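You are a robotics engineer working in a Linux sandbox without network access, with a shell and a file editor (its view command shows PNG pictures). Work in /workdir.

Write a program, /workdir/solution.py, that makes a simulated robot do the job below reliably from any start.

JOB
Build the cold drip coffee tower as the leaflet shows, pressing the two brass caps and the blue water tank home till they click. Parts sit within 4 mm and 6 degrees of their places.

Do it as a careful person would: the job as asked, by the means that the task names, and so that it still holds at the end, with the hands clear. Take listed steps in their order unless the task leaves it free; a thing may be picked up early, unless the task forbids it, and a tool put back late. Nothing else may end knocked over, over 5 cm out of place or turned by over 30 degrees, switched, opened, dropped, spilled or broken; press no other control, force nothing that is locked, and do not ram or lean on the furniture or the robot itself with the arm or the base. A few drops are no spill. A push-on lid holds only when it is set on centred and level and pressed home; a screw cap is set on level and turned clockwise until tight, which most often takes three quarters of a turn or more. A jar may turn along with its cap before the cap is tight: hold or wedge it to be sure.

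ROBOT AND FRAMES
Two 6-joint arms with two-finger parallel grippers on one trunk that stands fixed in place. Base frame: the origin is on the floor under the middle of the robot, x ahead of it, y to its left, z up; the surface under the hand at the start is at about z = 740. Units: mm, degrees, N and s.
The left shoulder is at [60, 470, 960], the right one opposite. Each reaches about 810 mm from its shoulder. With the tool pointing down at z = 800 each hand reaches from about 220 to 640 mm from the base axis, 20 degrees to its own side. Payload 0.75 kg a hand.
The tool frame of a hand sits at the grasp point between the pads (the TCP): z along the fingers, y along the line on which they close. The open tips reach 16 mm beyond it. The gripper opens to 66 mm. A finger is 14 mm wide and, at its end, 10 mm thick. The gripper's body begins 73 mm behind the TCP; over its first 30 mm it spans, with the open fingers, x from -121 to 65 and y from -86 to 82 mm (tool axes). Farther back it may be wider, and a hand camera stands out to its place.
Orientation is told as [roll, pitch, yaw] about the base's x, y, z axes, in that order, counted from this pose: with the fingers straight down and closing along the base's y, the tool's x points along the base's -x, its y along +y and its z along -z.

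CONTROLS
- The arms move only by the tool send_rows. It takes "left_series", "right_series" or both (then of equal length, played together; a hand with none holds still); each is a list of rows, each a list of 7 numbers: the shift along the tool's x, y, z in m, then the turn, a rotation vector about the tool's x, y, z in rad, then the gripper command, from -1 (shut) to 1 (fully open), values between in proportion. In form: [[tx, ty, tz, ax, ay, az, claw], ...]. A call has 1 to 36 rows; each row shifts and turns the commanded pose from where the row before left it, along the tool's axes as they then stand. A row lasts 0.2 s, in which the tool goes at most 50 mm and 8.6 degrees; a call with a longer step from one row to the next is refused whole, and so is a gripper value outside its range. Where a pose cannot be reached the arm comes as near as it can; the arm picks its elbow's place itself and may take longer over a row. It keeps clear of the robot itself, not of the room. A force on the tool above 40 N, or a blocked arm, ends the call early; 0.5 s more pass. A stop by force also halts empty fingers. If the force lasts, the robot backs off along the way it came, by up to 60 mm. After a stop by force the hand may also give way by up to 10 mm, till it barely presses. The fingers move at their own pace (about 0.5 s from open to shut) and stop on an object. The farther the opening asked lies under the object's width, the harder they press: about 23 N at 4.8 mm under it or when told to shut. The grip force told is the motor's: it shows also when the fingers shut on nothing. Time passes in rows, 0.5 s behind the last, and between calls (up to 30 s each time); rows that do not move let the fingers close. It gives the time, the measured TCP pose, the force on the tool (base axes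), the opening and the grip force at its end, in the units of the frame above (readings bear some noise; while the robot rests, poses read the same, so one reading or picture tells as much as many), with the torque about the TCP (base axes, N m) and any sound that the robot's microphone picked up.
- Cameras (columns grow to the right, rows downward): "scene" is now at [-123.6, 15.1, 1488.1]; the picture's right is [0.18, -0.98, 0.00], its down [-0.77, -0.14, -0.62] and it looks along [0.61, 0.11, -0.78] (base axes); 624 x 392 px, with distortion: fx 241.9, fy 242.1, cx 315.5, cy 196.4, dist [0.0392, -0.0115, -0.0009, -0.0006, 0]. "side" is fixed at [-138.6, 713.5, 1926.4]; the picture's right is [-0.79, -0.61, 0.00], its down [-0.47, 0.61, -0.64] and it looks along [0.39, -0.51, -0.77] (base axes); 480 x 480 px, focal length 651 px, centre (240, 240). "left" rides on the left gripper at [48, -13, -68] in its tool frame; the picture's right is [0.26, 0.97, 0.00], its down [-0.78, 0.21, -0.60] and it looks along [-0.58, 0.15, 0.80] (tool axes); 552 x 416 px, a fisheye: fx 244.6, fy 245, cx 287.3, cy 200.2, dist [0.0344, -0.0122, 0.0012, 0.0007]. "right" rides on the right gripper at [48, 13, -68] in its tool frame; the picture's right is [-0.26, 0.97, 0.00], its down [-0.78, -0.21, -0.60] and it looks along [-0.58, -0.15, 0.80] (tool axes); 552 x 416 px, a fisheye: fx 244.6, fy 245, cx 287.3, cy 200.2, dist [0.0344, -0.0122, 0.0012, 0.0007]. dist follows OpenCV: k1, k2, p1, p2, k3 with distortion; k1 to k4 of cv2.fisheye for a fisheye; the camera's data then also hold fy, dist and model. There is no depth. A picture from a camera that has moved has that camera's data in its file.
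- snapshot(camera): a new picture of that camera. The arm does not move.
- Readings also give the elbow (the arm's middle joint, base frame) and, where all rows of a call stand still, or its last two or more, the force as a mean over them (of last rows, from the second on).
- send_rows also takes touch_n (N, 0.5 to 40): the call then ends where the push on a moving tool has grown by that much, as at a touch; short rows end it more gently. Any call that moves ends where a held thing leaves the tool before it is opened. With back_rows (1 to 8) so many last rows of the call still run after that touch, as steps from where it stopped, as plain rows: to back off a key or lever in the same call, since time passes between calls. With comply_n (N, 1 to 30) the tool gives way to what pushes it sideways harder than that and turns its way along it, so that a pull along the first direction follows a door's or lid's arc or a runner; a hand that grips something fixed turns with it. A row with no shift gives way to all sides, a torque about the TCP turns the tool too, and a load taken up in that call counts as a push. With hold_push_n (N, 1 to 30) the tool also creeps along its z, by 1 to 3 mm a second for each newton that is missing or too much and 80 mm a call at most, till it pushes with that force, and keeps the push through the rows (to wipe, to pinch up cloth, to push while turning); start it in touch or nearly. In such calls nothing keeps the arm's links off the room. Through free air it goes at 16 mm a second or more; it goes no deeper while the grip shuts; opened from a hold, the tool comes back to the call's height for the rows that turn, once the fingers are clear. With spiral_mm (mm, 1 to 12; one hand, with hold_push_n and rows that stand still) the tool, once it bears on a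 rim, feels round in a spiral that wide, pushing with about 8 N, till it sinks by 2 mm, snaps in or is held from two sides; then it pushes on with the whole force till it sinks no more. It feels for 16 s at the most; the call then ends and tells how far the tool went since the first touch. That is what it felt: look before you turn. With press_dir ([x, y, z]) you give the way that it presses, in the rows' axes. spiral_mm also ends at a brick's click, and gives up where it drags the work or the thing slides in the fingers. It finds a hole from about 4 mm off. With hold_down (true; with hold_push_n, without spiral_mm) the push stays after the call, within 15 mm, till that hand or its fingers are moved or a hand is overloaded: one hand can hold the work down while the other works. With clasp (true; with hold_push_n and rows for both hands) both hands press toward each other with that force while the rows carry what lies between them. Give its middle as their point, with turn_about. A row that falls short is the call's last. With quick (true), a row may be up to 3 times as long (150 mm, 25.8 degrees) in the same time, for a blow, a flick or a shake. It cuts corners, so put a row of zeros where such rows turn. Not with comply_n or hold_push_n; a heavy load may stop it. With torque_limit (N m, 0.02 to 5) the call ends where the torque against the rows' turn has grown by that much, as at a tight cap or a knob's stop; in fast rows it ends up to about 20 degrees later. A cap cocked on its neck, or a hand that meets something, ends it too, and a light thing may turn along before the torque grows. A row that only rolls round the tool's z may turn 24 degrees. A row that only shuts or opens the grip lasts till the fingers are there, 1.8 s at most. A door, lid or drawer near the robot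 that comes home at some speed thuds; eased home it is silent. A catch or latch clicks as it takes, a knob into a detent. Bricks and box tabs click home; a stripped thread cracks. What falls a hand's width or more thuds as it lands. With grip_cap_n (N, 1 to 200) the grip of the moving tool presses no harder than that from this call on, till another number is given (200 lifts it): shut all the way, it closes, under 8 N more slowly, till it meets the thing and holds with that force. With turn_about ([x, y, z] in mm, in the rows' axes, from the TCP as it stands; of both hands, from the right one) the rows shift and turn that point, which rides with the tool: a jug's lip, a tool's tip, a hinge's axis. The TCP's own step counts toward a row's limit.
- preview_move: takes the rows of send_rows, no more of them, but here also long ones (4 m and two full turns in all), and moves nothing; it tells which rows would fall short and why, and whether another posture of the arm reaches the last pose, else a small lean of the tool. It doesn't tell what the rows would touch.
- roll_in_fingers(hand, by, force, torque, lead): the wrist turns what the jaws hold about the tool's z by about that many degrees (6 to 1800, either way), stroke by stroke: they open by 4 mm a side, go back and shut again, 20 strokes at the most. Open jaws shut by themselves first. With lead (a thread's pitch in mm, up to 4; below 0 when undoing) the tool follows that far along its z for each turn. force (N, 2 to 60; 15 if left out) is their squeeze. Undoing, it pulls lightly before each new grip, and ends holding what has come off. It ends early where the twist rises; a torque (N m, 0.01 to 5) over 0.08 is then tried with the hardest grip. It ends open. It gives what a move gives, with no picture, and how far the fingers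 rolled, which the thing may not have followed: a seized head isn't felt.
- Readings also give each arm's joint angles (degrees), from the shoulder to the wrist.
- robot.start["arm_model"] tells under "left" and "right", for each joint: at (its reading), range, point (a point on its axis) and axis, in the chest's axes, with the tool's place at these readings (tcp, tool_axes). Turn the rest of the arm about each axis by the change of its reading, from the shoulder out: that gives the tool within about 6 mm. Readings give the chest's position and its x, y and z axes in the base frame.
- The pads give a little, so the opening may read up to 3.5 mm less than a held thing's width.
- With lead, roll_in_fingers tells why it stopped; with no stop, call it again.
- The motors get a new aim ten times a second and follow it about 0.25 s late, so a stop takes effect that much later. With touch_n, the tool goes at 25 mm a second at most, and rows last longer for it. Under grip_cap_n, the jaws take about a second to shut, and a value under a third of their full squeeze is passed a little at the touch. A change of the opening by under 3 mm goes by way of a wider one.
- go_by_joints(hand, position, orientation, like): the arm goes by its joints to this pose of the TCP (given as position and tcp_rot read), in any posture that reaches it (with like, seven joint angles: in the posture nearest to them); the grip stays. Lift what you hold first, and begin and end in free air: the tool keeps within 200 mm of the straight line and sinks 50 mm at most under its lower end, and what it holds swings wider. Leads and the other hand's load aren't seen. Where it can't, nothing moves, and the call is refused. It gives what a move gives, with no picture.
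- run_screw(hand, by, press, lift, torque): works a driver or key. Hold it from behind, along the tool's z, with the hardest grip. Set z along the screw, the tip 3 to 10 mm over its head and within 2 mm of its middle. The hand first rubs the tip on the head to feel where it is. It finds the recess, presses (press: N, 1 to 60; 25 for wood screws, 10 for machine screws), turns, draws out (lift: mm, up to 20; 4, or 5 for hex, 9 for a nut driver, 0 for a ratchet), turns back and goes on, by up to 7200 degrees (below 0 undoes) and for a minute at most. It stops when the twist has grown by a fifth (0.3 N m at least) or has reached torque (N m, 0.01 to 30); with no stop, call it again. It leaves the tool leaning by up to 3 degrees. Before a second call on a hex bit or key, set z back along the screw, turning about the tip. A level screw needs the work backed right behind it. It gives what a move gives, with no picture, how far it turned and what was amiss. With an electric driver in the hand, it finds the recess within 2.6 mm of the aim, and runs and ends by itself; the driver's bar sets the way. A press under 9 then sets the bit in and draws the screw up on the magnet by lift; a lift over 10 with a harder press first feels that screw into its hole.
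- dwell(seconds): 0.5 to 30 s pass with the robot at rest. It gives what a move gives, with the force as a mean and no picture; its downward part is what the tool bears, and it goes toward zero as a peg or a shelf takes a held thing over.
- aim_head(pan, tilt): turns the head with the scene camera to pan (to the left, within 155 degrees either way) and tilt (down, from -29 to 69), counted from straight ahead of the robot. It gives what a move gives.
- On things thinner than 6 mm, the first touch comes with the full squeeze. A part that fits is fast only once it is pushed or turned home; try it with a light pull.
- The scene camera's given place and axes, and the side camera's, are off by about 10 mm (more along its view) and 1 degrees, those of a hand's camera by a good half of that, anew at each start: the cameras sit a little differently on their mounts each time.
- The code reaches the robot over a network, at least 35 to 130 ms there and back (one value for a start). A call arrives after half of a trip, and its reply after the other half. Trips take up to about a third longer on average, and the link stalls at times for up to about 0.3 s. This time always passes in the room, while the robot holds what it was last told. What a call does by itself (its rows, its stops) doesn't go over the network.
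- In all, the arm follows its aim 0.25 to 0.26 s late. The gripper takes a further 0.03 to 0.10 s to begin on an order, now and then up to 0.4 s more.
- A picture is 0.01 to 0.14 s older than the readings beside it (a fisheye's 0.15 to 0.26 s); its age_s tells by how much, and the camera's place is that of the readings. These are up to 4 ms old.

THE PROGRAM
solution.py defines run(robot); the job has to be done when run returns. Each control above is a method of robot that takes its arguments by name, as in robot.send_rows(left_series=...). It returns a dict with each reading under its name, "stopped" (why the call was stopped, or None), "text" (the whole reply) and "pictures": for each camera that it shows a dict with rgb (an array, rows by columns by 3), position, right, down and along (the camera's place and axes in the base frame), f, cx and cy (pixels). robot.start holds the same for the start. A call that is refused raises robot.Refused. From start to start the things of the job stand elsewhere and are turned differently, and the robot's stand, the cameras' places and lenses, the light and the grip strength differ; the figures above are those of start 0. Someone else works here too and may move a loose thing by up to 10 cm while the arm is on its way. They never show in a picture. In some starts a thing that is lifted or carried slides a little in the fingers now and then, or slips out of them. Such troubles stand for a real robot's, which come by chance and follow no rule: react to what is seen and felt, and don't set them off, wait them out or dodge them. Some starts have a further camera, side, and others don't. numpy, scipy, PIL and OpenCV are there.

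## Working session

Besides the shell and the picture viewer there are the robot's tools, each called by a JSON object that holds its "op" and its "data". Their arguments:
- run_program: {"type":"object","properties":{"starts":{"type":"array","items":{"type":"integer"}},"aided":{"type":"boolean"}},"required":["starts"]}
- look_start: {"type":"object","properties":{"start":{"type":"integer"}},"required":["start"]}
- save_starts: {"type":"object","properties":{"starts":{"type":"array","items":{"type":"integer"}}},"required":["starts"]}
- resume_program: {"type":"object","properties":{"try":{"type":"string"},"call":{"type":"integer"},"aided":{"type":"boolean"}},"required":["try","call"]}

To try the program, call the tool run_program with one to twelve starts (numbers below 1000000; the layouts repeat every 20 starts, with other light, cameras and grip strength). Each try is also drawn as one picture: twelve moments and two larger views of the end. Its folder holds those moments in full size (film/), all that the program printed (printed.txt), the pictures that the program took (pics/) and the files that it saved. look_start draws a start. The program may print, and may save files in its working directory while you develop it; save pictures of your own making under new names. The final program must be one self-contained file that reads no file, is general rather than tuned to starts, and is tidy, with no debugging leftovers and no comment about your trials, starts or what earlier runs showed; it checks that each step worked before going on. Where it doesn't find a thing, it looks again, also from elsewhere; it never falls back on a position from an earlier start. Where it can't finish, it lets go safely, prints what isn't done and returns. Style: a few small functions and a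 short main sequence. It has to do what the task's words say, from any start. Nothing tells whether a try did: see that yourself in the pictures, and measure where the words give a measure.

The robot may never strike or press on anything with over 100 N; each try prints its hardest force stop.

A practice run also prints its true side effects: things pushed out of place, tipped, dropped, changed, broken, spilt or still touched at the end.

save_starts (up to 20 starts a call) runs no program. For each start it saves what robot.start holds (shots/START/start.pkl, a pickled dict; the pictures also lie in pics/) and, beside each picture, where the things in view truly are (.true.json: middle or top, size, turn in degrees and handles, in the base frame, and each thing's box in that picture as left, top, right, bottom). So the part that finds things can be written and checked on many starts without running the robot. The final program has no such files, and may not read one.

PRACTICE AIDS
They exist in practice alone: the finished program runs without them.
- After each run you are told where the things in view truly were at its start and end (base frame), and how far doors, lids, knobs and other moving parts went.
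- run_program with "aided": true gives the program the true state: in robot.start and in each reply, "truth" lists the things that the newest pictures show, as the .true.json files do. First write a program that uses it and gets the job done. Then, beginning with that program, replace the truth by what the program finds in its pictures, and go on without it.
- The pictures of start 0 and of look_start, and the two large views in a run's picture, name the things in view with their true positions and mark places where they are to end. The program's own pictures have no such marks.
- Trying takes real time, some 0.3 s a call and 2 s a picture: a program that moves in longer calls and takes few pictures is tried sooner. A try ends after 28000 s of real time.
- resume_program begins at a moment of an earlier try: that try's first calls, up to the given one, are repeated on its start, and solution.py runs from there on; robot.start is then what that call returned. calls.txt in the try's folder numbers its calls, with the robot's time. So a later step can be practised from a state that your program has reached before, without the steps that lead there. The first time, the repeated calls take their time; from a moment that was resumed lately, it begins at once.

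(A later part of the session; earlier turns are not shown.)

```bash
cd /workdir; cat src/50_job.py
```

```text
# ---------------------------------------------------------------- building the tower

# The leaflet's order: the part, its foot's height above the table, what it rests on, and how far along the base.
STEPS = [(BEAKER, 20, BASE, 0), (DARK_POST, 20, BASE, 72), (DARK_POST, 20, BASE, -72), (DARK_SHELF, 112, DARK_POST, 0),
         (FUNNEL, 103, DARK_SHELF, 0), (FILTER, 126, FUNNEL, 0), (DISH, 156, FUNNEL, 0),
         (PALE_POST, 121, DARK_POST, 72), (PALE_POST, 121, DARK_POST, -72), (PALE_SHELF, 201, PALE_POST, 0),
         (CAP, 210, PALE_POST, 72), (CAP, 210, PALE_POST, -72), (NOZZLE, 191, PALE_SHELF, 0), (TANK, 215, NOZZLE, 0),
         (LID, 280, TANK, 0)]


class Site:
    """A part's place in the tower, on one support or across two, as they are now believed to stand."""

    def __init__(self, bench, kind, height, under, along):
        self.height, self.along, self.drop = height, along, 21 if kind is FILTER else 0
        self.supports = [thing for thing in bench.things if thing.kind is under and thing.placed
                         and along * (inverse(bench.base.pose()) @ thing.pose())[0, 3] > -100]

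    def points(self):
        return np.array([apply(thing.pose(), [0 if thing.kind.round else self.along, 0, TABLE + self.height - thing.pose()[2, 3]])
                         for thing in self.supports])

    def pose(self):
        points = self.points()
        return shift(*np.mean(points, 0)) @ turn(2, np.arctan2(*(points[-1] - points[0])[1::-1]))


def around(bench, thing):
    """What the hand must keep clear of while it handles a thing; it may reach into the funnel with the filter."""
    return bench.obstacles(thing, *[other for other in bench.things if thing.kind is FILTER and other.kind is FUNNEL and other.placed])


def has_hold(arm, kind):
    return arm.grip == 0 and abs(arm.opening + 1 - kind.width) < 3.5


def come_over(bench, thing, carry):
    """Lines the open hand up above a thing, and returns the pose for gripping it."""
    arm, planned = carry.arm, thing.pose() @ carry.grip
    for _ in range(5):
        thing.waver(1)
        thing.lost = not bench.look(arm, thing).good
        grasp = thing.pose() @ carry.grip
        if thing.lost or norm((grasp - planned)[:3, 3]) > 12:
            raise Trouble("it is not where it was")
        miss = untwist(inverse(arm.hand.pose()) @ raised(thing.kind, grasp))
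        if abs(miss[1]) < 1 and norm(miss[:3]) < 2.5 and norm(miss[3:]) < 1.2 * DEG:
            break
        arm.poise(raised(thing.kind, grasp), grasp)
    return grasp


def grip(bench, thing, carry):
    arm, kind = carry.arm, thing.kind
    bench.park(bench.other(arm))
    arm.grip, grasp = room_for(kind), thing.pose() @ carry.grip
    bench.travel(arm, raised(kind, grasp), grasp)
    for leeway in (4, 4.5, 5):
        path = arm.line(come_over(bench, thing, carry), 6)
        arm.follow(path)
        arm.learn(path[-1])
        bench.look(arm, thing)
        grasp = thing.pose() @ carry.grip
        if norm((grasp - arm.hand.pose())[:3, 3]) < leeway:
            break
        arm.lift(kind)
        arm.poise(raised(kind, grasp), grasp)
    else:
        raise Trouble("the hand did not come down on it")
    arm.set_grip(0)
    if not has_hold(arm, kind):
        raise Trouble("the fingers did not get hold of it")
    thing.grasp(arm)


def take(bench, thing, carry):
    grip(bench, thing, carry)
    carry.arm.lift(thing.kind)
    bench.look(carry.arm, thing)


def press_home(arm, heard):
    """Presses a little harder each time, till a new click or till the thing must be home."""
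    for _ in range(9):
        if arm.link.clicked(heard) or arm.force[2] > 22 or norm(arm.force) > 30:
            return
        arm.send(arm.lean_on(-2.5 * UP))


def best_spin(bench, thing, place):
    """The turn about its own axis with which a held thing is best left at a place."""
    costs, turns = carry_costs(bench.holder(thing), thing.kind, place, inverse(thing.local)[None], around(bench, thing), least=1)
    if not np.isfinite(costs[0]):
        raise Trouble("the hand has no room there")
    return turns[0]


class Setting:
    """Sets a held thing into a site or on a spot, lets go of it and checks that it sits there."""

    def __init__(self, bench, thing, goal):
        self.bench, self.thing, self.kind, self.goal = bench, thing, thing.kind, goal
        self.arm = bench.holder(thing)
        self.watcher, self.snaps = bench.other(self.arm), self.kind in (CAP, TANK) and goal.supports
        self.spin, self.aside, self.lead, self.heard = np.eye(4), np.eye(4), 0, len(bench.link.sounds)
        self.spin = best_spin(bench, thing, self.place())
        self.pivot = shift(*self.arm.shoulder) @ turn(2, self.arm.solve(self.place() @ inverse(thing.local))[0])
        self.lever, _, level = (inverse(self.pivot) @ self.place())[:3, 3]
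        self.swings = abs(level) < 35  # level with the shoulder, that joint alone moves the thing straight up and down

    def place(self):
        """Where the thing is aimed at. A shelf whose posts stand too near or too far apart favours its leading end."""
        spare = norm(np.diff(self.goal.points(), axis=0)) - 144 if self.lead else 0
        return shift(0, 0, self.goal.drop) @ self.goal.pose() @ self.spin @ self.aside @ shift(self.lead * spare / 2, 0, 0)

    def rise(self, height):
        """The move that takes the thing from its place to a height on its way in."""
        plumb = self.kind.entry / 2 if self.swings else height
        return self.pivot @ turn(1, (plumb - height) / self.lever) @ inverse(self.pivot) @ shift(0, 0, plumb)

    def hand(self, height):
        return self.rise(height) @ self.place() @ inverse(self.thing.local)

    def off(self):
        """The thing's height above its place, and how it lies off its way in."""
        height = (self.thing.pose() - self.place())[2, 3]
        return shift(0, 0, height) @ inverse(self.rise(height) @ self.place()) @ self.thing.pose()

    def glance(self, slack=0.4):
        if not has_hold(self.arm, self.kind):
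            raise Trouble("it has slipped out")
        self.thing.waver(slack)
        self.bench.look(self.arm, self.thing)

    def sight(self):
        self.glance()
        self.bench.look(self.watcher, self.thing)

    def change_view(self):
        """Takes the other hand's camera round to look across the last line of sight."""
        with suppress(Trouble):
            self.bench.watch(self.watcher, self.thing, [shift(0, 0, height) @ self.place() for height in (0, self.kind.entry + 10)],
                             130, [self.eye], [(PALM, self.hand(0)), (PALM, raised(self.kind, self.hand(0)))])
        self.eye = self.watcher.camera.pose()[:3, 3]
        self.sight()

    def unsettle(self):
        """Allows for a touch that has moved the supports and the hand."""
        self.arm.hand.loosen(spread(0.7, 0.1))
        for support in self.goal.supports:
            if support is not self.bench.base:
                support.shake(0.4, 0.1)

    def holes(self):
        return np.outer([1, -1], [0 if self.kind.round else 72, 0, 0])

    def ends(self):
        """How far the thing's two ends are from their places."""
        return apply(self.off(), self.holes()) - self.holes()

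    def misfit(self):
        """By how much the thing would miss the mouth of its place, if it went straight down."""
        return norm(self.ends()[:, :2], axis=1).max() + max(lean_of(self.off()) / DEG - 1, 0)

    def clicked(self):
        return self.bench.link.clicked(self.heard)

    def line_up(self):
        hover = self.kind.entry + (9 if self.swings else 5)
        for _ in range(4):
            for _ in range(3):
                if self.misfit() < (1.8 if self.swings else 0.7) and abs(self.off()[2, 3] - hover) < 4:
                    break
                self.arm.poise(self.hand(hover), shift(0, 0, -hover) @ self.hand(hover))
                if self.swings:
                    self.arm.ease()
            if self.swings:
                self.refine()
            self.sight()
            if self.misfit() < (0.6 if self.lead else 0.9):
                return

    def refine(self):
        for _ in range(6):
            if norm(self.ends()[:, :2], axis=1).max() < (0.45 if self.lead else 0.6):
                return
            self.arm.nudge(apply(self.thing.pose(), self.holes()), -self.ends() @ self.place()[:3, :3].T)

    def lower(self, height):
        fall = self.off()[2, 3] - height
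        if self.swings:
            self.arm.swing(fall / self.lever)
        else:
            self.arm.follow(self.arm.line(shift(0, 0, -fall) @ self.arm.hand.pose(), 2.5))

    def enter(self):
        """Tries the thing gently in the mouth of its place."""
        self.lower(max(self.kind.entry - 8, 5 if self.snaps else -2))
        self.glance()
        return self.ends()[:, 2].max() < self.kind.entry - 3

    def seat(self):
        self.lower(-3)
        if self.snaps:
            press_home(self.arm, self.heard)
        self.glance(1.5 if self.lead else 0.8)
        return self.ends()[:, 2].max() < (4 if self.goal.supports else 8) or self.clicked()

    def work_in(self):
        """Where only one end of a shelf has passed its post's ledge, eases the other, lines it up and lowers it again."""
        for _ in range(2):
            if not self.lead or self.ends()[:, 2].min() > 5:
                return False
            self.lead = np.sign(self.ends()[:, 2] @ [1, -1])
            self.lower(self.off()[2, 3] + 4)
            self.arm.relax()
            self.unsettle()
            self.sight()
            self.refine()
            if self.seat():
                return True
        return False

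    def insert(self):
        """Lines the thing up and lowers it. Where it catches on a rim, lifts it out and tries a little to one side."""
        for attempt in range(12):
            aside = 0.3 * np.sqrt(max(attempt - 1, 0)) * np.exp(2.4j * attempt)
            self.aside = shift(aside.real, aside.imag, 0)
            self.lead = 0.7 * (-1) ** attempt if self.kind is PALE_SHELF and self.goal.supports else 0
            self.line_up()
            if self.enter() and (self.seat() or self.work_in()):
                return
            self.lower(self.kind.entry + 15)
            self.unsettle()
            self.change_view()
        raise Trouble("it does not go in")

    def let_go(self):
        bench, arm, thing = self.bench, self.arm, self.thing
        arm.relax()
        arm.set_grip(self.kind.width + 5 if self.kind is FILTER else room_for(self.kind))
        thing.rest(bench.base if self.goal.supports else None, shift(0, 0, -self.goal.drop - self.off()[2, 3]) @ thing.pose(), 1.5, 0.9)
        arm.lift(self.kind)

    def check(self):
        bench, thing = self.bench, self.thing
        fits = [bench.look(arm, thing) for arm in (self.arm, self.watcher)]
        thing.lost = not (self.clicked() or any(fit.good for fit in fits))
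        if thing.lost:
            raise Trouble("it did not stay there")
        if self.goal.supports:
            askew = self.misfit() > 7 or lean_of(thing.pose()) > 4 * DEG
            if not self.clicked() and (askew or abs(self.off()[2, 3] + self.goal.drop) > 3 + 0.3 * self.kind.entry):
                raise Trouble("it does not sit right")
            thing.rest(bench.base, self.goal.pose() @ self.spin, 0.7, 0.2)
            thing.placed = True

    def run(self):
        self.unsettle()
        self.bench.travel(self.arm, self.hand(self.kind.entry + 25), self.hand(0))
        self.thing.waver(1)
        self.eye = self.arm.camera.pose()[:3, 3]
        for _ in range(1 if self.kind.round or not self.goal.supports else 2):
            self.change_view()
        self.insert()
        self.let_go()
        self.check()


def lay_down(bench, thing, pose):
    """Leaves a held thing on the table in any attitude."""
    arm, kind = bench.holder(thing), thing.kind
    pose = pose @ best_spin(bench, thing, pose)
    bench.travel(arm, raised(kind, pose @ inverse(thing.local)), pose @ inverse(thing.local))
    bench.look(arm, thing)
    arm.follow(arm.line(pose @ inverse(thing.local), 3))
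    arm.relax()
    arm.set_grip(room_for(kind))
    thing.lay(pose)
    arm.lift(kind)
    thing.lost = not bench.look(arm, thing).good


def put_aside(bench, thing):
    """Stands a held thing on a free spot, or else lays it back as it was."""
    for drop, spot in product((0, 5), free_spots(bench.arms, thing.kind, bench.table, bench.obstacles(thing))):
        try:
            setting = Setting(bench, thing, Spot(spot.place, drop))
        except Trouble:
            continue
        return setting.run()
    lay_down(bench, thing, shift(0, 0, 2) @ thing.origin)


def recover(bench, thing, arm):
    """After a mishap: gets the hand clear and empty."""
    for _ in range(4):
        try:
            if not (thing.parent is arm.hand and has_hold(arm, thing.kind)):
                arm.set_grip(max(room_for(thing.kind), arm.grip))
                if thing.parent is arm.hand:
                    thing.put(None, shift(*thing.pose()[:2, 3], TABLE))
                    thing.lost = True
            with suppress(Trouble):
                arm.lift(thing.kind)
            if thing.parent is arm.hand:
                bench.look(arm, thing)
                bench.park(bench.other(arm))
                put_aside(bench, thing)
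            return
        except Trouble as mishap:
            print(f"{thing.kind.name}: {mishap}")
    raise Trouble(f"the {thing.kind.name} could not be put down")


def bring(bench, things, plan):
    """Carries one of some like things as plan(thing) says, starting over after each mishap. Returns the thing."""
    for _ in range(7):
        for thing in things:
            if thing.lost:
                bench.search(thing)
        thing, carry = min(((thing, plan(thing)) for thing in things), key=lambda pair: pair[1].cost)
        if not carry.arm:
            uncover(bench, thing)
            continue
        try:
            take(bench, thing, carry)
            if lean_of(carry.goal.pose()) > 45 * DEG:
                lay_down(bench, thing, carry.goal.pose())
            else:
                Setting(bench, thing, carry.goal).run()
            return thing
        except Trouble as mishap:
            print(f"{thing.kind.name}: {mishap}")
            recover(bench, thing, carry.arm)
    raise Trouble(f"the {things[0].kind.name} could not be brought to its place")


def fit_part(bench, kind, site):
    def plan(thing):
        direct = plan_carry(bench.arms, kind, thing.pose(), site, around(bench, thing))
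        if direct.cost < 14:
            return direct
        relay = plan_relay(bench.arms, kind, thing.pose(), site, bench.table, around(bench, thing))
        relay.cost += 10
        return cheapest([direct, relay])

    things = [thing for thing in bench.things if thing.kind is kind and not thing.placed]
    for _ in range(4):
        things = [bring(bench, things, plan)]
        if things[0].placed:
            return
    raise Trouble(f"the {kind.name} could not be brought to its place")


def press_again(bench, thing):
    """Grips a part where it sits in the tower, and presses it home."""
    pose = thing.pose()
    carry = plan_carry(bench.arms, thing.kind, pose, Spot(pose), around(bench, thing))
    if not carry.arm:
        raise Trouble("it is out of reach")
    try:
        grip(bench, thing, carry)
        press_home(carry.arm, len(bench.link.sounds))
    finally:
        carry.arm.relax()
        carry.arm.set_grip(room_for(thing.kind))
        thing.rest(bench.base, pose, 0.7, 0.2)
        carry.arm.lift(thing.kind)


def count_clicks(bench):
    """Where a click is missing, or a part was heard to pop off, presses all that must click once more."""
    things, sounds = [thing for thing in bench.things if thing.placed and thing.kind in (CAP, TANK)], bench.link.sounds
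    if sounds.count("snap") - sounds.count("pop") >= len(things):
        return
    for thing in things:
        try:
            press_again(bench, thing)
        except Trouble as mishap:
            print(f"A {thing.kind.name} may not be home: {mishap}.")
    sounds[:] = ["snap"] * len(things)


def grip_cost(bench, thing, obstacles):
    holds, costs = grips(thing.kind, apply(thing.pose(), [0, 0, thing.kind.pinch])[2] - TABLE)
    return min((costs + carry_costs(arm, thing.kind, thing.pose(), holds, obstacles)[0]).min() for arm in bench.arms)


def foreseen(bench, thing):
    """The obstacles, with the tower as it will stand by the time a thing is needed."""
    needed = max(k for k, step in enumerate(STEPS) if step[0] is thing.kind)
    return bench.obstacles(thing) + [(kind.shape, bench.base.pose() @ shift(along, 0, height)) for kind, height, _, along in STEPS[:needed]]


def move_aside(bench, thing):
    def plan(thing):
        return cheapest(plan_carry(bench.arms, thing.kind, thing.pose(), spot, bench.obstacles(thing))
                        for spot in free_spots(bench.arms, thing.kind, bench.table, foreseen(bench, thing)))

    bring(bench, [thing], plan)


def uncover(bench, thing):
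    """Moves aside the loose part that keeps the hands from a thing. If there is none, the thing must be sought anew."""
    near = [other for other in bench.loose_parts() if other is not thing and norm((other.pose() - thing.pose())[:3, 3]) < 200]
    costs = [grip_cost(bench, thing, bench.obstacles(thing, other)) + grip_cost(bench, other, bench.obstacles(other)) for other in near]
    if np.isfinite(costs).any() and grip_cost(bench, thing, bench.obstacles(thing)) > min(costs):
        move_aside(bench, near[np.argmin(costs)])
    else:
        thing.lost = True


def make_room(bench):
    """Moves aside each part that the tower will have put out of the hands' reach by the time it is needed."""
    for thing in bench.loose_parts():
        if (thing.kind not in (BEAKER, DARK_POST, DARK_SHELF)
                and grip_cost(bench, thing, foreseen(bench, thing)) > max(grip_cost(bench, thing, bench.obstacles(thing)) + 4, 12)):
            move_aside(bench, thing)


def leave(bench):
    """Puts down whatever is still held, and takes both hands clear."""
    for arm in bench.arms:
        for thing in bench.held(arm):
            with suppress(Trouble):
                recover(bench, thing, arm)
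    for arm in bench.arms * 2:
        with suppress(Trouble):
            bench.park(arm)


def run(robot):
    bench, steps = Bench(robot), list(STEPS)
    try:
        bench.survey()
        make_room(bench)
        while steps:
            fit_part(bench, steps[0][0], Site(bench, *steps[0]))
            steps.pop(0)
            count_clicks(bench)
    except Trouble as trouble:
        print(f"Not done: {', '.join(step[0].name for step in steps)} ({trouble}).")
    leave(bench)
```

```bash
cd /workdir; cat src/10_arm.py; cat dev/t_tk.py dev/t_f.py dev/s_h.py
```

```text
# ---------------------------------------------------------------- arms

UPPER_ARM, UPPER_BEND, FOREARM, HAND = np.hypot(300, 60), np.arctan2(60, 300), 300.0, 199.75
LOWEST = np.array([-170, -98, 22, -172, 4, -172]) * DEG
HIGHEST = np.array([170, 70, 172, 172, 122, 172]) * DEG
OPEN = 66.0
FRICTION = np.array([0.18, 0.23, 0.42, 0.15, 0.26, 0.2]) * DEG
BINDING = np.array([0.0, 0.2, 0.0, 0.0, 0.0, 0.0]) * DEG  # further friction, for each 100 mm of lever
DROOP = np.array([0.0, 0.31, 0.1, 0.7, 0.42, 0.0]) * DEG  # of the motors, for each 100 mm of lever
RUN_UP = np.array([0.5, 0.6, 0.7, 1.0, 1.0, 1.0]) * DEG
STIFFNESS = np.array([60, 110, 150, 10, 37, 10])  # N m for a radian
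SHOULDER = np.arange(6) == 1
COARSENESS = np.array([700, 1e5, 1e5, 45, 45, 30])  # how badly each joint serves for small sideways moves
WANDER = spread(1.5, 0.25)  # what the calibration leaves unexplained
MOUNTING = spread((3.5, 3.5, 7), 0.7)  # how far a hand's camera sits from its given place
ROW_UNITS = np.array([1e-3, 1e-3, 1e-3, 1, 1, 1])


def told_pose(position, degrees):
    """A tool's pose from its position and its roll, pitch and yaw, as the robot tells them."""
    pose = shift(*position)
    pose[:3, :3] = Rotation.from_euler("xyz", degrees, degrees=True).as_matrix()
    return pose @ TOOL_DOWN


class Link:
    """Calls the robot's controls, passes the readings on to the arms and keeps the sounds that the replies tell of."""

    def __init__(self, robot):
        self.robot, self.start, self.arms, self.sounds = robot, robot.start, [], []

    def call(self, control, **arguments):
        try:
            reply = getattr(self.robot, control)(**arguments)
        except self.robot.Refused as refusal:
            raise Trouble(f"a move was refused: {refusal}") from None
        self.sounds += re.findall(r"snap|pop", " ".join(re.findall(r"heard:.*", reply["text"])))
        for arm in self.arms:
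            arm.note(reply)
        return reply

    def clicked(self, heard):
        """Whether, after so many sounds, something has clicked home and not popped off again."""
        return self.sounds[heard:][-1:] == ["snap"]

    def picture(self, camera):
        return Picture(self.robot.snapshot(camera=camera)["pictures"][camera])


class Arm:
    """One arm: its geometry, where it truly is, and moves that allow for its joints' friction."""

    def __init__(self, link, name, belief):
        self.link, self.name, self.belief = link, name, belief
        side = 1 if name == "right" else -1
        self.signs = np.array([side, 1, 1, side, 1, side])
        self.shoulder = np.add(link.start["chest position"], link.start["arm_model"][name]["point"][1])
        self.offset = np.zeros(6)       # true joint angles less their readings
        self.sag = np.zeros(6)          # how the links bend, for each 100 mm of lever
        self.ways = np.ones(6)          # which way each joint moved last
        self.trim = np.zeros((2, 6))    # learnt part of the command's lead, going down and going up
        self.offset_slot = belief.add(self.offset.__iadd__, np.array([2.2, 1.5, 1.5, 3.5, 2.2, 3.5]) * DEG)
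        self.sag_slot = belief.add(self.sag.__iadd__, np.array([0, 0.15, 0.15, 0.2, 0.2, 0]) * DEG)
        self.hand = Node(belief, self, deviations=WANDER)
        self.grip, self.read = OPEN, np.zeros(6)
        self.note(link.start)
        self.start_over()
        view = link.start["pictures"][name]
        self.picture, camera = Picture(view), shift(*view["position"])
        camera[:3, :3] = Rotation.from_matrix(np.c_[view["right"], view["down"], view["along"]]).as_matrix()
        self.camera = Node(belief, self.hand, inverse(self.tool(self.read)) @ camera, MOUNTING)

    def frames(self, q):
        """Poses of the shoulder, elbow, wrist and tool for joint angles (..., 6)."""
        q = np.moveaxis(np.asarray(q), -1, 0)
        shoulder = shift(*self.shoulder) @ turn(2, q[0]) @ turn(1, q[1])
        elbow = shoulder @ shift(60, 0, 300) @ turn(1, q[2] - np.pi / 2)
        wrist = elbow @ shift(FOREARM, 0, 0) @ turn(0, q[3]) @ turn(1, q[4])
        return shoulder, elbow, wrist, wrist @ turn(0, q[5]) @ shift(HAND, 0, 0) @ turn(1, np.pi / 2)

    def tool(self, q):
        return self.frames(q)[3]

    def jacobian(self, q):
        """Tool motion, in the tool's own axes, for each joint."""
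        step = inverse(self.tool(q)) @ self.tool(q + 1e-5 * np.eye(6))
        return np.c_[step[:, :3, 3], step[:, 2, 1], step[:, 0, 2], step[:, 1, 0]].T / 1e-5

    def solve(self, hand):
        """True joint angles for hand pose(s), elbow up and wrist bent down; NaN where out of reach."""
        tool = hand @ inverse(self.hand.local)
        to = tool[..., :3, 3] - HAND * tool[..., :3, 2] - self.shoulder
        span = norm(to, axis=-1)
        with np.errstate(invalid="ignore"):
            bend = np.arccos((span ** 2 - UPPER_ARM ** 2 - FOREARM ** 2) / (2 * UPPER_ARM * FOREARM))
        lean = np.arccos(to[..., 2] / span) - np.arctan2(FOREARM * np.sin(bend), UPPER_ARM + FOREARM * np.cos(bend))
        waist = np.arctan2(to[..., 1], to[..., 0])
        w = turn(1, np.pi / 2 - lean - bend) @ turn(2, -waist) @ tool @ turn(1, -np.pi / 2)
        roll, spin = np.arctan2(w[..., 1, 0], -w[..., 2, 0]), np.arctan2(w[..., 0, 1], w[..., 0, 2])
        pitch = np.arccos(np.clip(w[..., 0, 0], -1, 1))
        q = np.stack([waist, lean - UPPER_BEND, bend + UPPER_BEND, roll, pitch, spin], -1)
        return np.where(((q - self.offset > LOWEST) & (q - self.offset < HIGHEST)).all(-1, keepdims=True), q, np.nan)

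    def levers(self, q):
        """The lever of the hand's weight about each joint, in units of 100 mm."""
        heights = (self.tool(q + 1e-5 * np.eye(7, 6)) @ [0, 0, -110, 1])[:, 2]
        return (heights[:6] - heights[6]) / 1e-3

    def bend(self, q):
        """True joint angles less their readings."""
        return self.offset - self.sag * self.levers(q)

    @property
    def q(self):
        return self.read + self.bend(self.read)

    def pose(self):
        return self.tool(self.q)

    def jaws(self):
        return [(fingers(self.opening), self.hand.pose())]

    def body(self):
        """The shapes of the hand, the forearm and the upper arm, with their poses."""
        shoulder, elbow, _, _ = self.frames(self.q)
        return [(fingers(self.opening) + PALM, self.hand.pose()), (TUBE, elbow @ turn(1, np.pi / 2)), (TUBE, shoulder @ turn(1, UPPER_BEND))]

    def slopes(self):
        slopes = np.zeros((6, len(self.belief.cov)))
        slopes[:, self.offset_slot] = adjoint(self.pose()) @ self.jacobian(self.q)
        slopes[:, self.sag_slot] = -slopes[:, self.offset_slot] * self.levers(self.read)
        return slopes

    def note(self, reply):
        """Takes in the readings of a reply."""
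        name = self.name
        q = np.radians(reply[name + "_joint angles"])[[0, 1, 3, 4, 5, 6]] * self.signs
        told, weight = told_pose(reply[name + "_position"], reply[name + "_tcp_rot"]), np.array([1 / 200] * 3 + [1] * 3)
        jacobian, miss = self.jacobian(q) * weight[:, None], untwist(inverse(self.tool(q)) @ told) * weight
        q = q + np.linalg.solve(jacobian.T @ jacobian + np.eye(6), jacobian.T @ miss)
        moved = norm(q - self.read) / DEG
        keep = np.exp(-(moved / 60) ** 2 - min(moved, 3) / 150)
        self.hand.local = twist(keep * untwist(self.hand.local))
        self.belief.fade(self.hand.slot, keep, np.diag(np.sqrt(1 - keep ** 2) * WANDER))
        self.read, self.opening, self.force = q, reply[name + "_opening"], np.array(reply[name + "_force"])

    def reading(self, q):
        """What the joints read at these true angles."""
        return q - self.bend(q - self.offset)

    def friction(self, q):
        return FRICTION + BINDING * np.abs(self.levers(q))

    def aim(self, q, ways):
        """The command that brings the joints to these true angles, moving those ways."""
        read = self.reading(q)
        trim = (1 - ways) / 2 * self.trim[0] + (1 + ways) / 2 * self.trim[1]
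        return read + DROOP * self.levers(read) + ways * self.friction(read) + trim

    def start_over(self):
        """Takes the motors' aim to be where they stand."""
        self.command, self.anchored = np.clip(self.read + DROOP * self.levers(self.read), LOWEST, HIGHEST), False
        self.sent = self.tool(self.command)

    def anchor(self):
        """Tells the motors their aim outright, as rows only add to it. That may be refused near the other arm."""
        like = np.degrees(self.command * self.signs)
        position = self.sent[:3, 3].round(1)
        orientation = Rotation.from_matrix((self.sent @ TOOL_DOWN)[:3, :3]).as_euler("xyz", degrees=True).round(1)
        with suppress(Trouble):
            self.link.call("go_by_joints", hand=self.name, position=position.tolist(), orientation=orientation.tolist(),
                           like=np.insert(like, 2, 0).tolist())
            self.sent, self.anchored = told_pose(position, orientation), True

    def row(self, pose):
        """The row that takes the motors' aim on to a pose. Rows count to four decimals; the next one makes up the rest."""
        row = (untwist(inverse(self.sent) @ pose) * ROW_UNITS).round(4)
        self.sent = self.sent @ twist(row / ROW_UNITS)
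        return [*row, 2 * self.grip / OPEN - 1]

    def send(self, commands):
        """Plays commanded joint angles as rows."""
        rows = []
        for command in commands:
            poses = self.tool(np.linspace(self.command, command, 11))
            steps = np.array([untwist(step) for step in inverse(poses[:-1]) @ poses[1:]])
            count = int(max(norm(steps[:, :3], axis=1).max() / 4.2, norm(steps[:, 3:], axis=1).max() / (0.75 * DEG))) + 1
            rows += [self.row(pose) for pose in self.tool(np.linspace(self.command, command, count + 1)[1:])]
            self.command = command
        for first in range(0, len(rows), 36):
            reply = self.link.call("send_rows", **{self.name + "_series": rows[first:first + 36]})
            if reply["stopped"] or "out of reach" in reply["text"]:
                self.start_over()
                self.anchor()
                raise Trouble(reply["stopped"] or "the hand fell short")

    def follow(self, path, joints=True):
        """Moves some joints through true angles, one a row, leading each by its friction."""
        here, commands = self.q, []
        for q in path:
            moving = np.abs(q - here) > 0.04 * DEG
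            ways = np.where(moving, np.sign(q - here), self.ways)
            if (ways != self.ways)[1:3].any():
                commands.append(self.aim(here, 0.9 * ways + 0.1 * self.ways))
            here, self.ways = np.where(moving, q, here), ways
            commands.append(self.aim(here, ways))
        self.send(np.where(joints, commands, self.command))

    def swing(self, angle):
        """Turns the shoulder alone, so that the hand keeps to its arc however the joint sticks and slips."""
        angles = np.linspace(0, angle, int(abs(angle) / (0.3 * DEG)) + 2)[1:]
        self.follow(self.q + np.outer(angles, SHOULDER), SHOULDER)

    def nudge(self, points, moves):
        """Moves points that ride on the hand a little sideways, mainly by the wrist."""
        moved = apply(self.tool(self.q + 1e-5 * np.eye(7, 6)) @ inverse(self.pose()), points)[..., :2].reshape(7, -1)
        slopes = (moved[:6] - moved[6]).T / 1e-5
        step = np.linalg.solve(slopes.T @ slopes + np.diag(COARSENESS ** 2), slopes.T @ moves[:, :2].ravel())
        joints = np.abs(step * slopes).max(0) > 0.22
        self.arrive(self.q + step * joints, self.ways, joints)
        self.ease(joints)

    def line(self, goal, step):
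        """Joint angles along the straight line from the hand to a pose."""
        start = self.hand.pose()
        whole = untwist(inverse(start) @ goal)
        count = int(max(norm(whole[:3]), 100 * norm(whole[3:])) / step) + 1
        path = self.solve(np.array([start @ twist(whole * (k + 1) / count) for k in range(count)]))
        if np.isnan(path).any():
            raise Trouble("the way is out of reach")
        return path

    def poise(self, pose, onward):
        """Comes to a pose with every joint already moving the way that it must go on."""
        q, further = self.solve(pose), self.solve(onward)
        if np.isnan(q + further).any():
            raise Trouble("the place is out of reach")
        self.arrive(q, np.where(np.abs(further - q) > 0.15 * DEG, np.sign(further - q), self.ways))

    def arrive(self, q, ways, joints=True):
        """Comes to these true angles after a short run-up those ways."""
        back = q - ways * RUN_UP * joints
        self.follow([back, back, (back + q) / 2, q, q], joints)
        self.learn(q, joints)

    def learn(self, q, joints=True):
        """Corrects the commands' lead by what the joints have missed these true angles."""
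        miss = np.clip(self.reading(q) - self.read, -DEG / 2, DEG / 2)
        self.trim[(self.ways > 0).astype(int), np.arange(6)] += 0.5 * miss * joints

    def lift(self, kind):
        """Takes the hand straight up or, at the end of its reach, up on the shoulder's arc."""
        ends = np.array([self.hand.pose(), raised(kind, self.hand.pose())])
        if np.isnan(self.solve(ends)).any():
            self.swing(-np.ptp(ends[:, 2, 3]) / norm(ends[0, :2, 3] - self.shoulder[:2]))
        else:
            self.follow(self.line(ends[1], 6))

    def ease(self, joints=True):
        """Takes back the lead by which some joints were moved, so that their friction holds them still."""
        self.send([self.command - self.ways * self.friction(self.read) * joints])

    def relax(self):
        """Takes any push off the hand."""
        self.send([self.read + DROOP * self.levers(self.read)])

    def set_grip(self, opening):
        self.grip = opening
        self.send([self.command])

    def lean_on(self, force, rows=4):
        """Commands that raise the push at the hand, by a force in the base frame, without moving it aside."""
        torques = self.jacobian(self.q)[:3].T @ self.pose()[:3, :3].T @ force / 1000
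        return list(np.linspace(self.command, self.command + torques / STIFFNESS, rows + 1)[1:])
from t_f import *
b,_=ck('047_start344','tank',0); t=[t for t in b.things if t.kind is TANK][0]; print(t.pose()[:3,3],t.pose()[:3,2]); arm=b.arms[1]
for tilt in(70,180):
  for pinch in(50,35):
    K=replace(TANK,tilt=tilt,pinch=pinch); holds,costs=grips(K,29); c,sp=carry_costs(arm,K,t.pose(),holds,around(b,t))
    T=np.arange(-tilt,tilt+1,3); print(tilt,pinch,[(int(a),round(x,1)) for a,x in zip(T,c) if np.isfinite(x)])
K=replace(TANK,tilt=120); holds,costs=grips(K,29); c,sp=carry_costs(arm,K,Site(b,*STEPS[13]).pose(),holds,around(b,t)); print([(int(a),round(x,1)) for a,x in zip(np.arange(-120,121,3),c) if np.isfinite(x)])
import h,pickle,glob
from h import *
class R: start={}
def ck(run,what,i=0):
    f=sorted(glob.glob(f'/workdir/runs/{run}/ck*_{what}.pkl'),key=lambda s:int(s.split('/ck')[-1].split('_')[0]))[i]; return restore(R,f)
if __name__=='__main__':
    b,_=ck('028_start248','cap',1); L=pickle.load(open('/workdir/runs/028_start248/log.pkl','rb')); arm=b.arms[1]
    for i in (185,187,188,189,190,191):
        q=L[i]['q']; _,el,wr,tool=arm.frames(q); P=apply(el,FOREARM_SKIN)
        cap=[t for t in b.things if t.kind is CAP and t.placed][0]; c=apply(inverse(el),apply(cap.pose(),[0,0,20])); c2=apply(inverse(tool),apply(cap.pose(),[0,0,20]))
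        print(i,q/DEG,gaps(np.float32(P[None]),b.obstacles()),'cap top in forearm',c,'in tool',c2, gaps(np.float32(apply(tool,hand_points(44))[None]),[o for o in b.obstacles() if o[1][2,3]>800]))
import sys; sys.path[:0]=['/workdir/dev','/workdir']
from h import run,G
G.stop=1400
```

```bash
cd /workdir; ls runs/048_start384 | head -20; cat runs/048_start*/printed.txt | sort | uniq -c | sort -rn | head -30; cat dev/h.py
```

```text
calls.txt
film
film.png
pics
printed.txt
solution.py
      3 tank: the hand fell short
      3 beaker: it is not where it was
      1 tank: it is not where it was
      1 nozzle: it is not where it was
      1 filter: the hand has no room there
      1 dark shelf: stopped in row 11 (right hand): the held thing left the tool; the commanded pose is now the measured one
      1 Not done: tank, lid (the tank could not be brought to its place).
"dev harness: runs main.run with logging only (truth, if there, is used for the log alone)"
import os; os.environ['OPENBLAS_NUM_THREADS']='1'
import sys,pickle,time,re,traceback,cProfile,resource; sys.path[:0]=['/workdir/dev','/workdir']
import main
from main import *
np.set_printoptions(precision=1,suppress=True,linewidth=220)
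KINDS={k.name:k for k in [BASE]+PARTS}
def kname(n):
    w=n.split()
    if w[1]=='tower' and w[0] in('dark','pale'): return w[0]+' '+w[2]
    return 'filter' if 'filter' in n else w[-1]
PROFILE=False
class G: start=None; stop=9999; notes=[]; ev=[]; depth=0; pics=[]; npk=0; n=0; truth=[]; looks=[]; known={}; f=None; bench=None; t=0
def log(s,ev=False):
    if G.f is None: G.f=open('detail.txt','w')
    s=re.sub(r'\[ +','[',re.sub(r' +',' ',s)).replace(' ]',']'); G.f.write(('* ' if ev else '')+f'c{G.n} {s}\n'); G.f.flush()
main.print=lambda s:log('PRINT '+s,True)
class Rec:
    def __init__(s,robot): s.robot=robot; s.start=robot.start; s.Refused=robot.Refused
    def __getattr__(s,n):
        f=getattr(s.robot,n)
        def g(**kw):
            if G.n>=G.stop: raise SystemExit
            r=f(**kw); G.n+=1; G.t=r['text'].split('t: ')[1].split()[0] if 't: ' in r['text'] else G.t
            if n=='snapshot': keep_pic(r['pictures'][kw['camera']])
            if n=='snapshot': G.truth=r.get('truth',[]); watch_truth()
            for l in r['text'].split('\n'):
                if not re.match(r'(t:|hardest press|stops so far|left_|right_|chest|head pan|taken|(left|right) joints allow)',l): log('TEXT '+l[:150],'snap' not in l)
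            return r
        return g
def watch_truth():
    held=[t.kind.name for t in (G.bench.things if G.bench else []) if t.parent and not isinstance(t.parent,Thing)]
    for t in G.truth:
        k=kname(t['name']); L=G.known.setdefault(k,[]); c=np.array(t['centre']); d=[norm(c-p) for p in L]
        if len(L)<(2 if 'post' in k or k=='cap' else 1) and min(d,default=99)>8: L.append(c); continue
        i=int(np.argmin(d))
        if d[i]>4 and k not in held and k!=getattr(G,'just',None): log(f'MOVED {k} {L[i]} -> {c} tilt {t["tilt"]}',True)
        if d[i]>4 and len(L)>1 and k in held:
            h=[x for x in G.bench.things if x.kind.name==k and x.parent and not isinstance(x.parent,Thing)]; i=getattr(G,'hi',i) if getattr(G,'hk',None) is h[0] else i; G.hi,G.hk=i,h[0]
        L[i]=c
    G.just=held[0] if held else None
def true_of(th):
    c=apply(th.pose(),[0,0,th.kind.height/2]); T=[t for t in G.truth if kname(t['name'])==th.kind.name]
    return min(T,key=lambda t:norm(t['centre']-c)) if T else None
def vs(th):
    t=true_of(th)
    return f" e{apply(th.pose(),[0,0,th.kind.height/2])-t['centre']} lean {lean_of(th.pose())/DEG:.1f}/{t['tilt']} foot {t['foot_top_z'][0]-740:.0f}" if t else ''
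_look=Bench.look
def look(b,arm,focus=None):
    G.bench=b; G.notes=[]; before=arm.camera.pose(); p0=focus.pose() if focus else None; G.sup={}; fit=_look(b,arm,focus); d=untwist(inverse(before)@arm.camera.pose())
    fr=sys._getframe(1)
    while fr.f_code.co_name in('g','sight','glance','<listcomp>'): fr=fr.f_back
    S=fr.f_locals.get('self'); S=S if isinstance(S,Setting) else None; s=f'L{len(G.looks)} {fr.f_code.co_name} {arm.name[0]} j{norm(d[:3]):.1f}/{norm(d[3:])/DEG:.1f}'; ev=False
    if focus:
        u=untwist(inverse(p0)@focus.pose()); s+=f' {focus.kind.name} {fit.support:.2f}/{fit.count} d{norm(u[:3]):.1f}/{norm(u[3:5])/DEG:.1f}'+vs(focus); ev=norm(u[:3])>9
        if S: s+=f' off {S.off()[:3,3]} mis {S.misfit():.1f}'
        elif 'carry' in fr.f_locals: u=untwist(inverse(arm.hand.pose())@focus.pose()@fr.f_locals['carry'].grip); s+=f' rel {u[:3]} {u[3:]/DEG}'
        s+=f' op {arm.opening} F{np.round(arm.force)}' if arm.opening<64 else ''
    else: s+=' '+' '.join(f'{t.kind.name[0]}{t.kind.name[-3:]}:{f.support:.2f}' for t,f in G.sup.items() if f.count>20)
    log(s,ev)
    G.looks.append(dict(notes=G.notes,h=arm.name,n=G.n,cam=arm.camera.pose(),hand=arm.hand.pose(),opening=arm.opening,truth=G.truth,fn=fr.f_code.co_name,q=arm.q,read=arm.read,ways=arm.ways.copy(),command=arm.command.copy(),force=arm.force,
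        focus=b.things.index(focus) if focus else None,things=[(t.kind.name,t.pose(),G.sup[t].support if t in G.sup else None,t.parent is arm.hand,t.placed,t.lost) for t in b.things]))
    return fit
Bench.look=look
_measure=Bench.measure
def measure(b,arm,node,*a,**k):
    fit=_measure(b,arm,node,*a,**k)
    if isinstance(node,Thing) and hasattr(G,'sup'): G.sup[node]=fit
    return fit
Bench.measure=measure
def wrapf(owner,name,before=None,after=None):
    f=getattr(owner,name)
    def g(*a,**k):
        if before: before(*a)
        r=f(*a,**k)
        if after: after(r,*a)
        return r
    setattr(owner,name,g)
def tilt_of(P): return np.arccos(-P[2,2])/DEG
wrapf(main,'fit_part',lambda b,k,s:log(f'== {k.name} t{G.t} cpu{time.process_time():.0f}'))
wrapf(main,'take',lambda b,t,c:log(f'take {t.kind.name} {c.arm.name} cost {c.cost:.1f} {"RELAY" if isinstance(c.goal,Spot) else ""} at {t.pose()[:3,3]} lean {lean_of(t.pose())/DEG:.0f} hand tilt {tilt_of(t.pose()@c.grip):.0f}/{tilt_of(c.grip):.0f}'))
wrapf(main,'find',None,lambda r,k,v,*a:log(f'find {k.name} {r[1]:.2f} {apply(r[0],k.middle)} tilt {lean_of(r[0])/DEG:.0f} views {len(v)}'))
wrapf(Bench,'search',lambda b,t:log(f'search {t.kind.name}'),lambda r,b,t:log(f'found {t.kind.name}'+vs(t),True))
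def errors(b,tag):
    def e(t): c=apply(t.pose(),[0,0,t.kind.height/2]); return min((c-p for p in G.known.get(t.kind.name,[c*9])),key=norm)
    e0=e(b.base)*[1,1,0]; E=np.array([norm(e(t)-e0) for t in b.loose_parts()]); log(f'{tag} base {e0} errors {E.round().astype(int)}',E.max()>15 and tag=='SURVEY')
wrapf(Bench,'set_on_holders',lambda b:errors(b,'FOUND'),lambda r,b:errors(b,'RAISED'))
wrapf(Bench,'survey',None,lambda r,b:errors(b,'SURVEY'))
wrapf(main,'leave',lambda b:log('leave '+', '.join(f'{a.name} {a.offset/DEG}' for a in b.arms)))
def keep_pic(p,flush=False):
    if p is not None: G.pics.append(dict({k:v for k,v in p.items() if k!='rgb'},jpg=cv2.imencode('.jpg',np.ascontiguousarray(p['rgb'][...,::-1]),[cv2.IMWRITE_JPEG_QUALITY,95,cv2.IMWRITE_JPEG_SAMPLING_FACTOR,cv2.IMWRITE_JPEG_SAMPLING_FACTOR_444])[1]))
    if len(G.pics)==100 or flush: pickle.dump(G.pics,open(f'shots{G.npk}.pkl','wb')); G.npk+=1; G.pics=[]
def idx(n): return None if n is None else n.parent.name if isinstance(n.parent,Arm) else n.slot.start//6
def event(owner,name,args):
    f=getattr(owner,name)
    def g(s,*a,**k):
        if not G.depth: G.ev.append((name,)+args(s,*a,**k))
        elif name=='note': G.notes.append((name,)+args(s,*a,**k))
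        G.depth+=1
        try: return f(s,*a,**k)
        finally: G.depth-=1
    setattr(owner,name,g)
event(Arm,'note',lambda s,r:(s.name,{k:v for k,v in r.items() if k.startswith(s.name+'_')},s.ways.copy(),getattr(s,'command',np.zeros(6)).copy(),s.grip))
event(Bench,'look',lambda s,arm,focus=None:(arm.name,idx(focus),len(G.looks),[(idx(t),t.kind.name,t.lost,t.placed) for t in s.things]))
event(Bench,'measure',lambda s,arm,node,*a,guess=None,**k:(arm.name,idx(node),None if guess is None else inverse(arm.camera.pose())@guess))
for n in('waver','shake'): event(Thing,n,lambda s,*mm:(idx(s),*mm))
event(Thing,'grasp',lambda s,arm:(idx(s),arm.name))
event(Thing,'lay',lambda s,pose:(idx(s),pose,G.bench.base.pose()))
event(Thing,'rest',lambda s,parent,pose,*mm:(idx(s),idx(parent),pose,mm,s.pose(),G.bench.base.pose()))
event(Thing,'put',lambda s,parent,pose:(idx(s),idx(parent),pose))
event(Thing,'loosen',lambda s,dev:(idx(s),dev))
class P(pickle.Pickler):
    def persistent_id(s,o): return o.name if isinstance(o,Kind) else 'link' if isinstance(o,Link) else 'pic' if isinstance(o,Picture) else None
def checkpoint(b,what,obj=None):
    with open(f'ck{G.n}_{what}.pkl','wb') as f: P(f).dump((b,obj))
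def restore(robot,path):
    link=Link(robot)
    class U(pickle.Unpickler):
        def persistent_load(s,i): return link if i=='link' else None if i=='pic' else KINDS[i]
    b,obj=U(open(path,"rb")).load(); link.arms=b.arms; G.bench=b
    for a in b.arms:
        if hasattr(robot,"snapshot"): a.picture=link.picture(a.name)
    return b,obj
wrapf(main,'fit_part',lambda b,k,s:checkpoint(b,k.name.replace(' ','')))
wrapf(Setting,'insert',lambda s:s.kind in(PALE_SHELF,CAP,TANK,FILTER) and checkpoint(s.bench,'enter'+s.kind.name.replace(' ',''),s))
def finish(b):
    steps=STEPS[sum(t.placed for t in b.things)-1:]
    try:
        while steps: main.fit_part(b,steps[0][0],Site(b,*steps[0])); steps=steps[1:]
    except Trouble as t: log(f'PRINT Not done {t}',True)
    main.leave(b)
def run(robot,job=None):
    t0=time.time(); cv2.setNumThreads(1); pr=cProfile.Profile()
    import ctypes
        for n in('scipy_openblas_set_num_threads64_','scipy_openblas_set_num_threads','openblas_set_num_threads'):
            if hasattr(ctypes.CDLL(l),n): getattr(ctypes.CDLL(l),n)(1)
    if PROFILE: pr.enable()
    try: (job or main.run)(Rec(robot))
    except SystemExit: pass
    except Exception: log('CRASH '+traceback.format_exc()[-900:],True)
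    log(f'END looks {len(G.looks)} t{G.t} wall {time.time()-t0:.0f} cpu {time.process_time():.0f} mem {resource.getrusage(0).ru_maxrss//1000}',True); PROFILE and pr.dump_stats('prof.out'); pickle.dump(G.looks,open('log.pkl','wb')); keep_pic(None,True)
    pickle.dump(dict(ev=G.ev,start=dict(robot.start,pictures={h:robot.start['pictures'].get(h) for h in('left','right')})),open('events.pkl','wb'))
```

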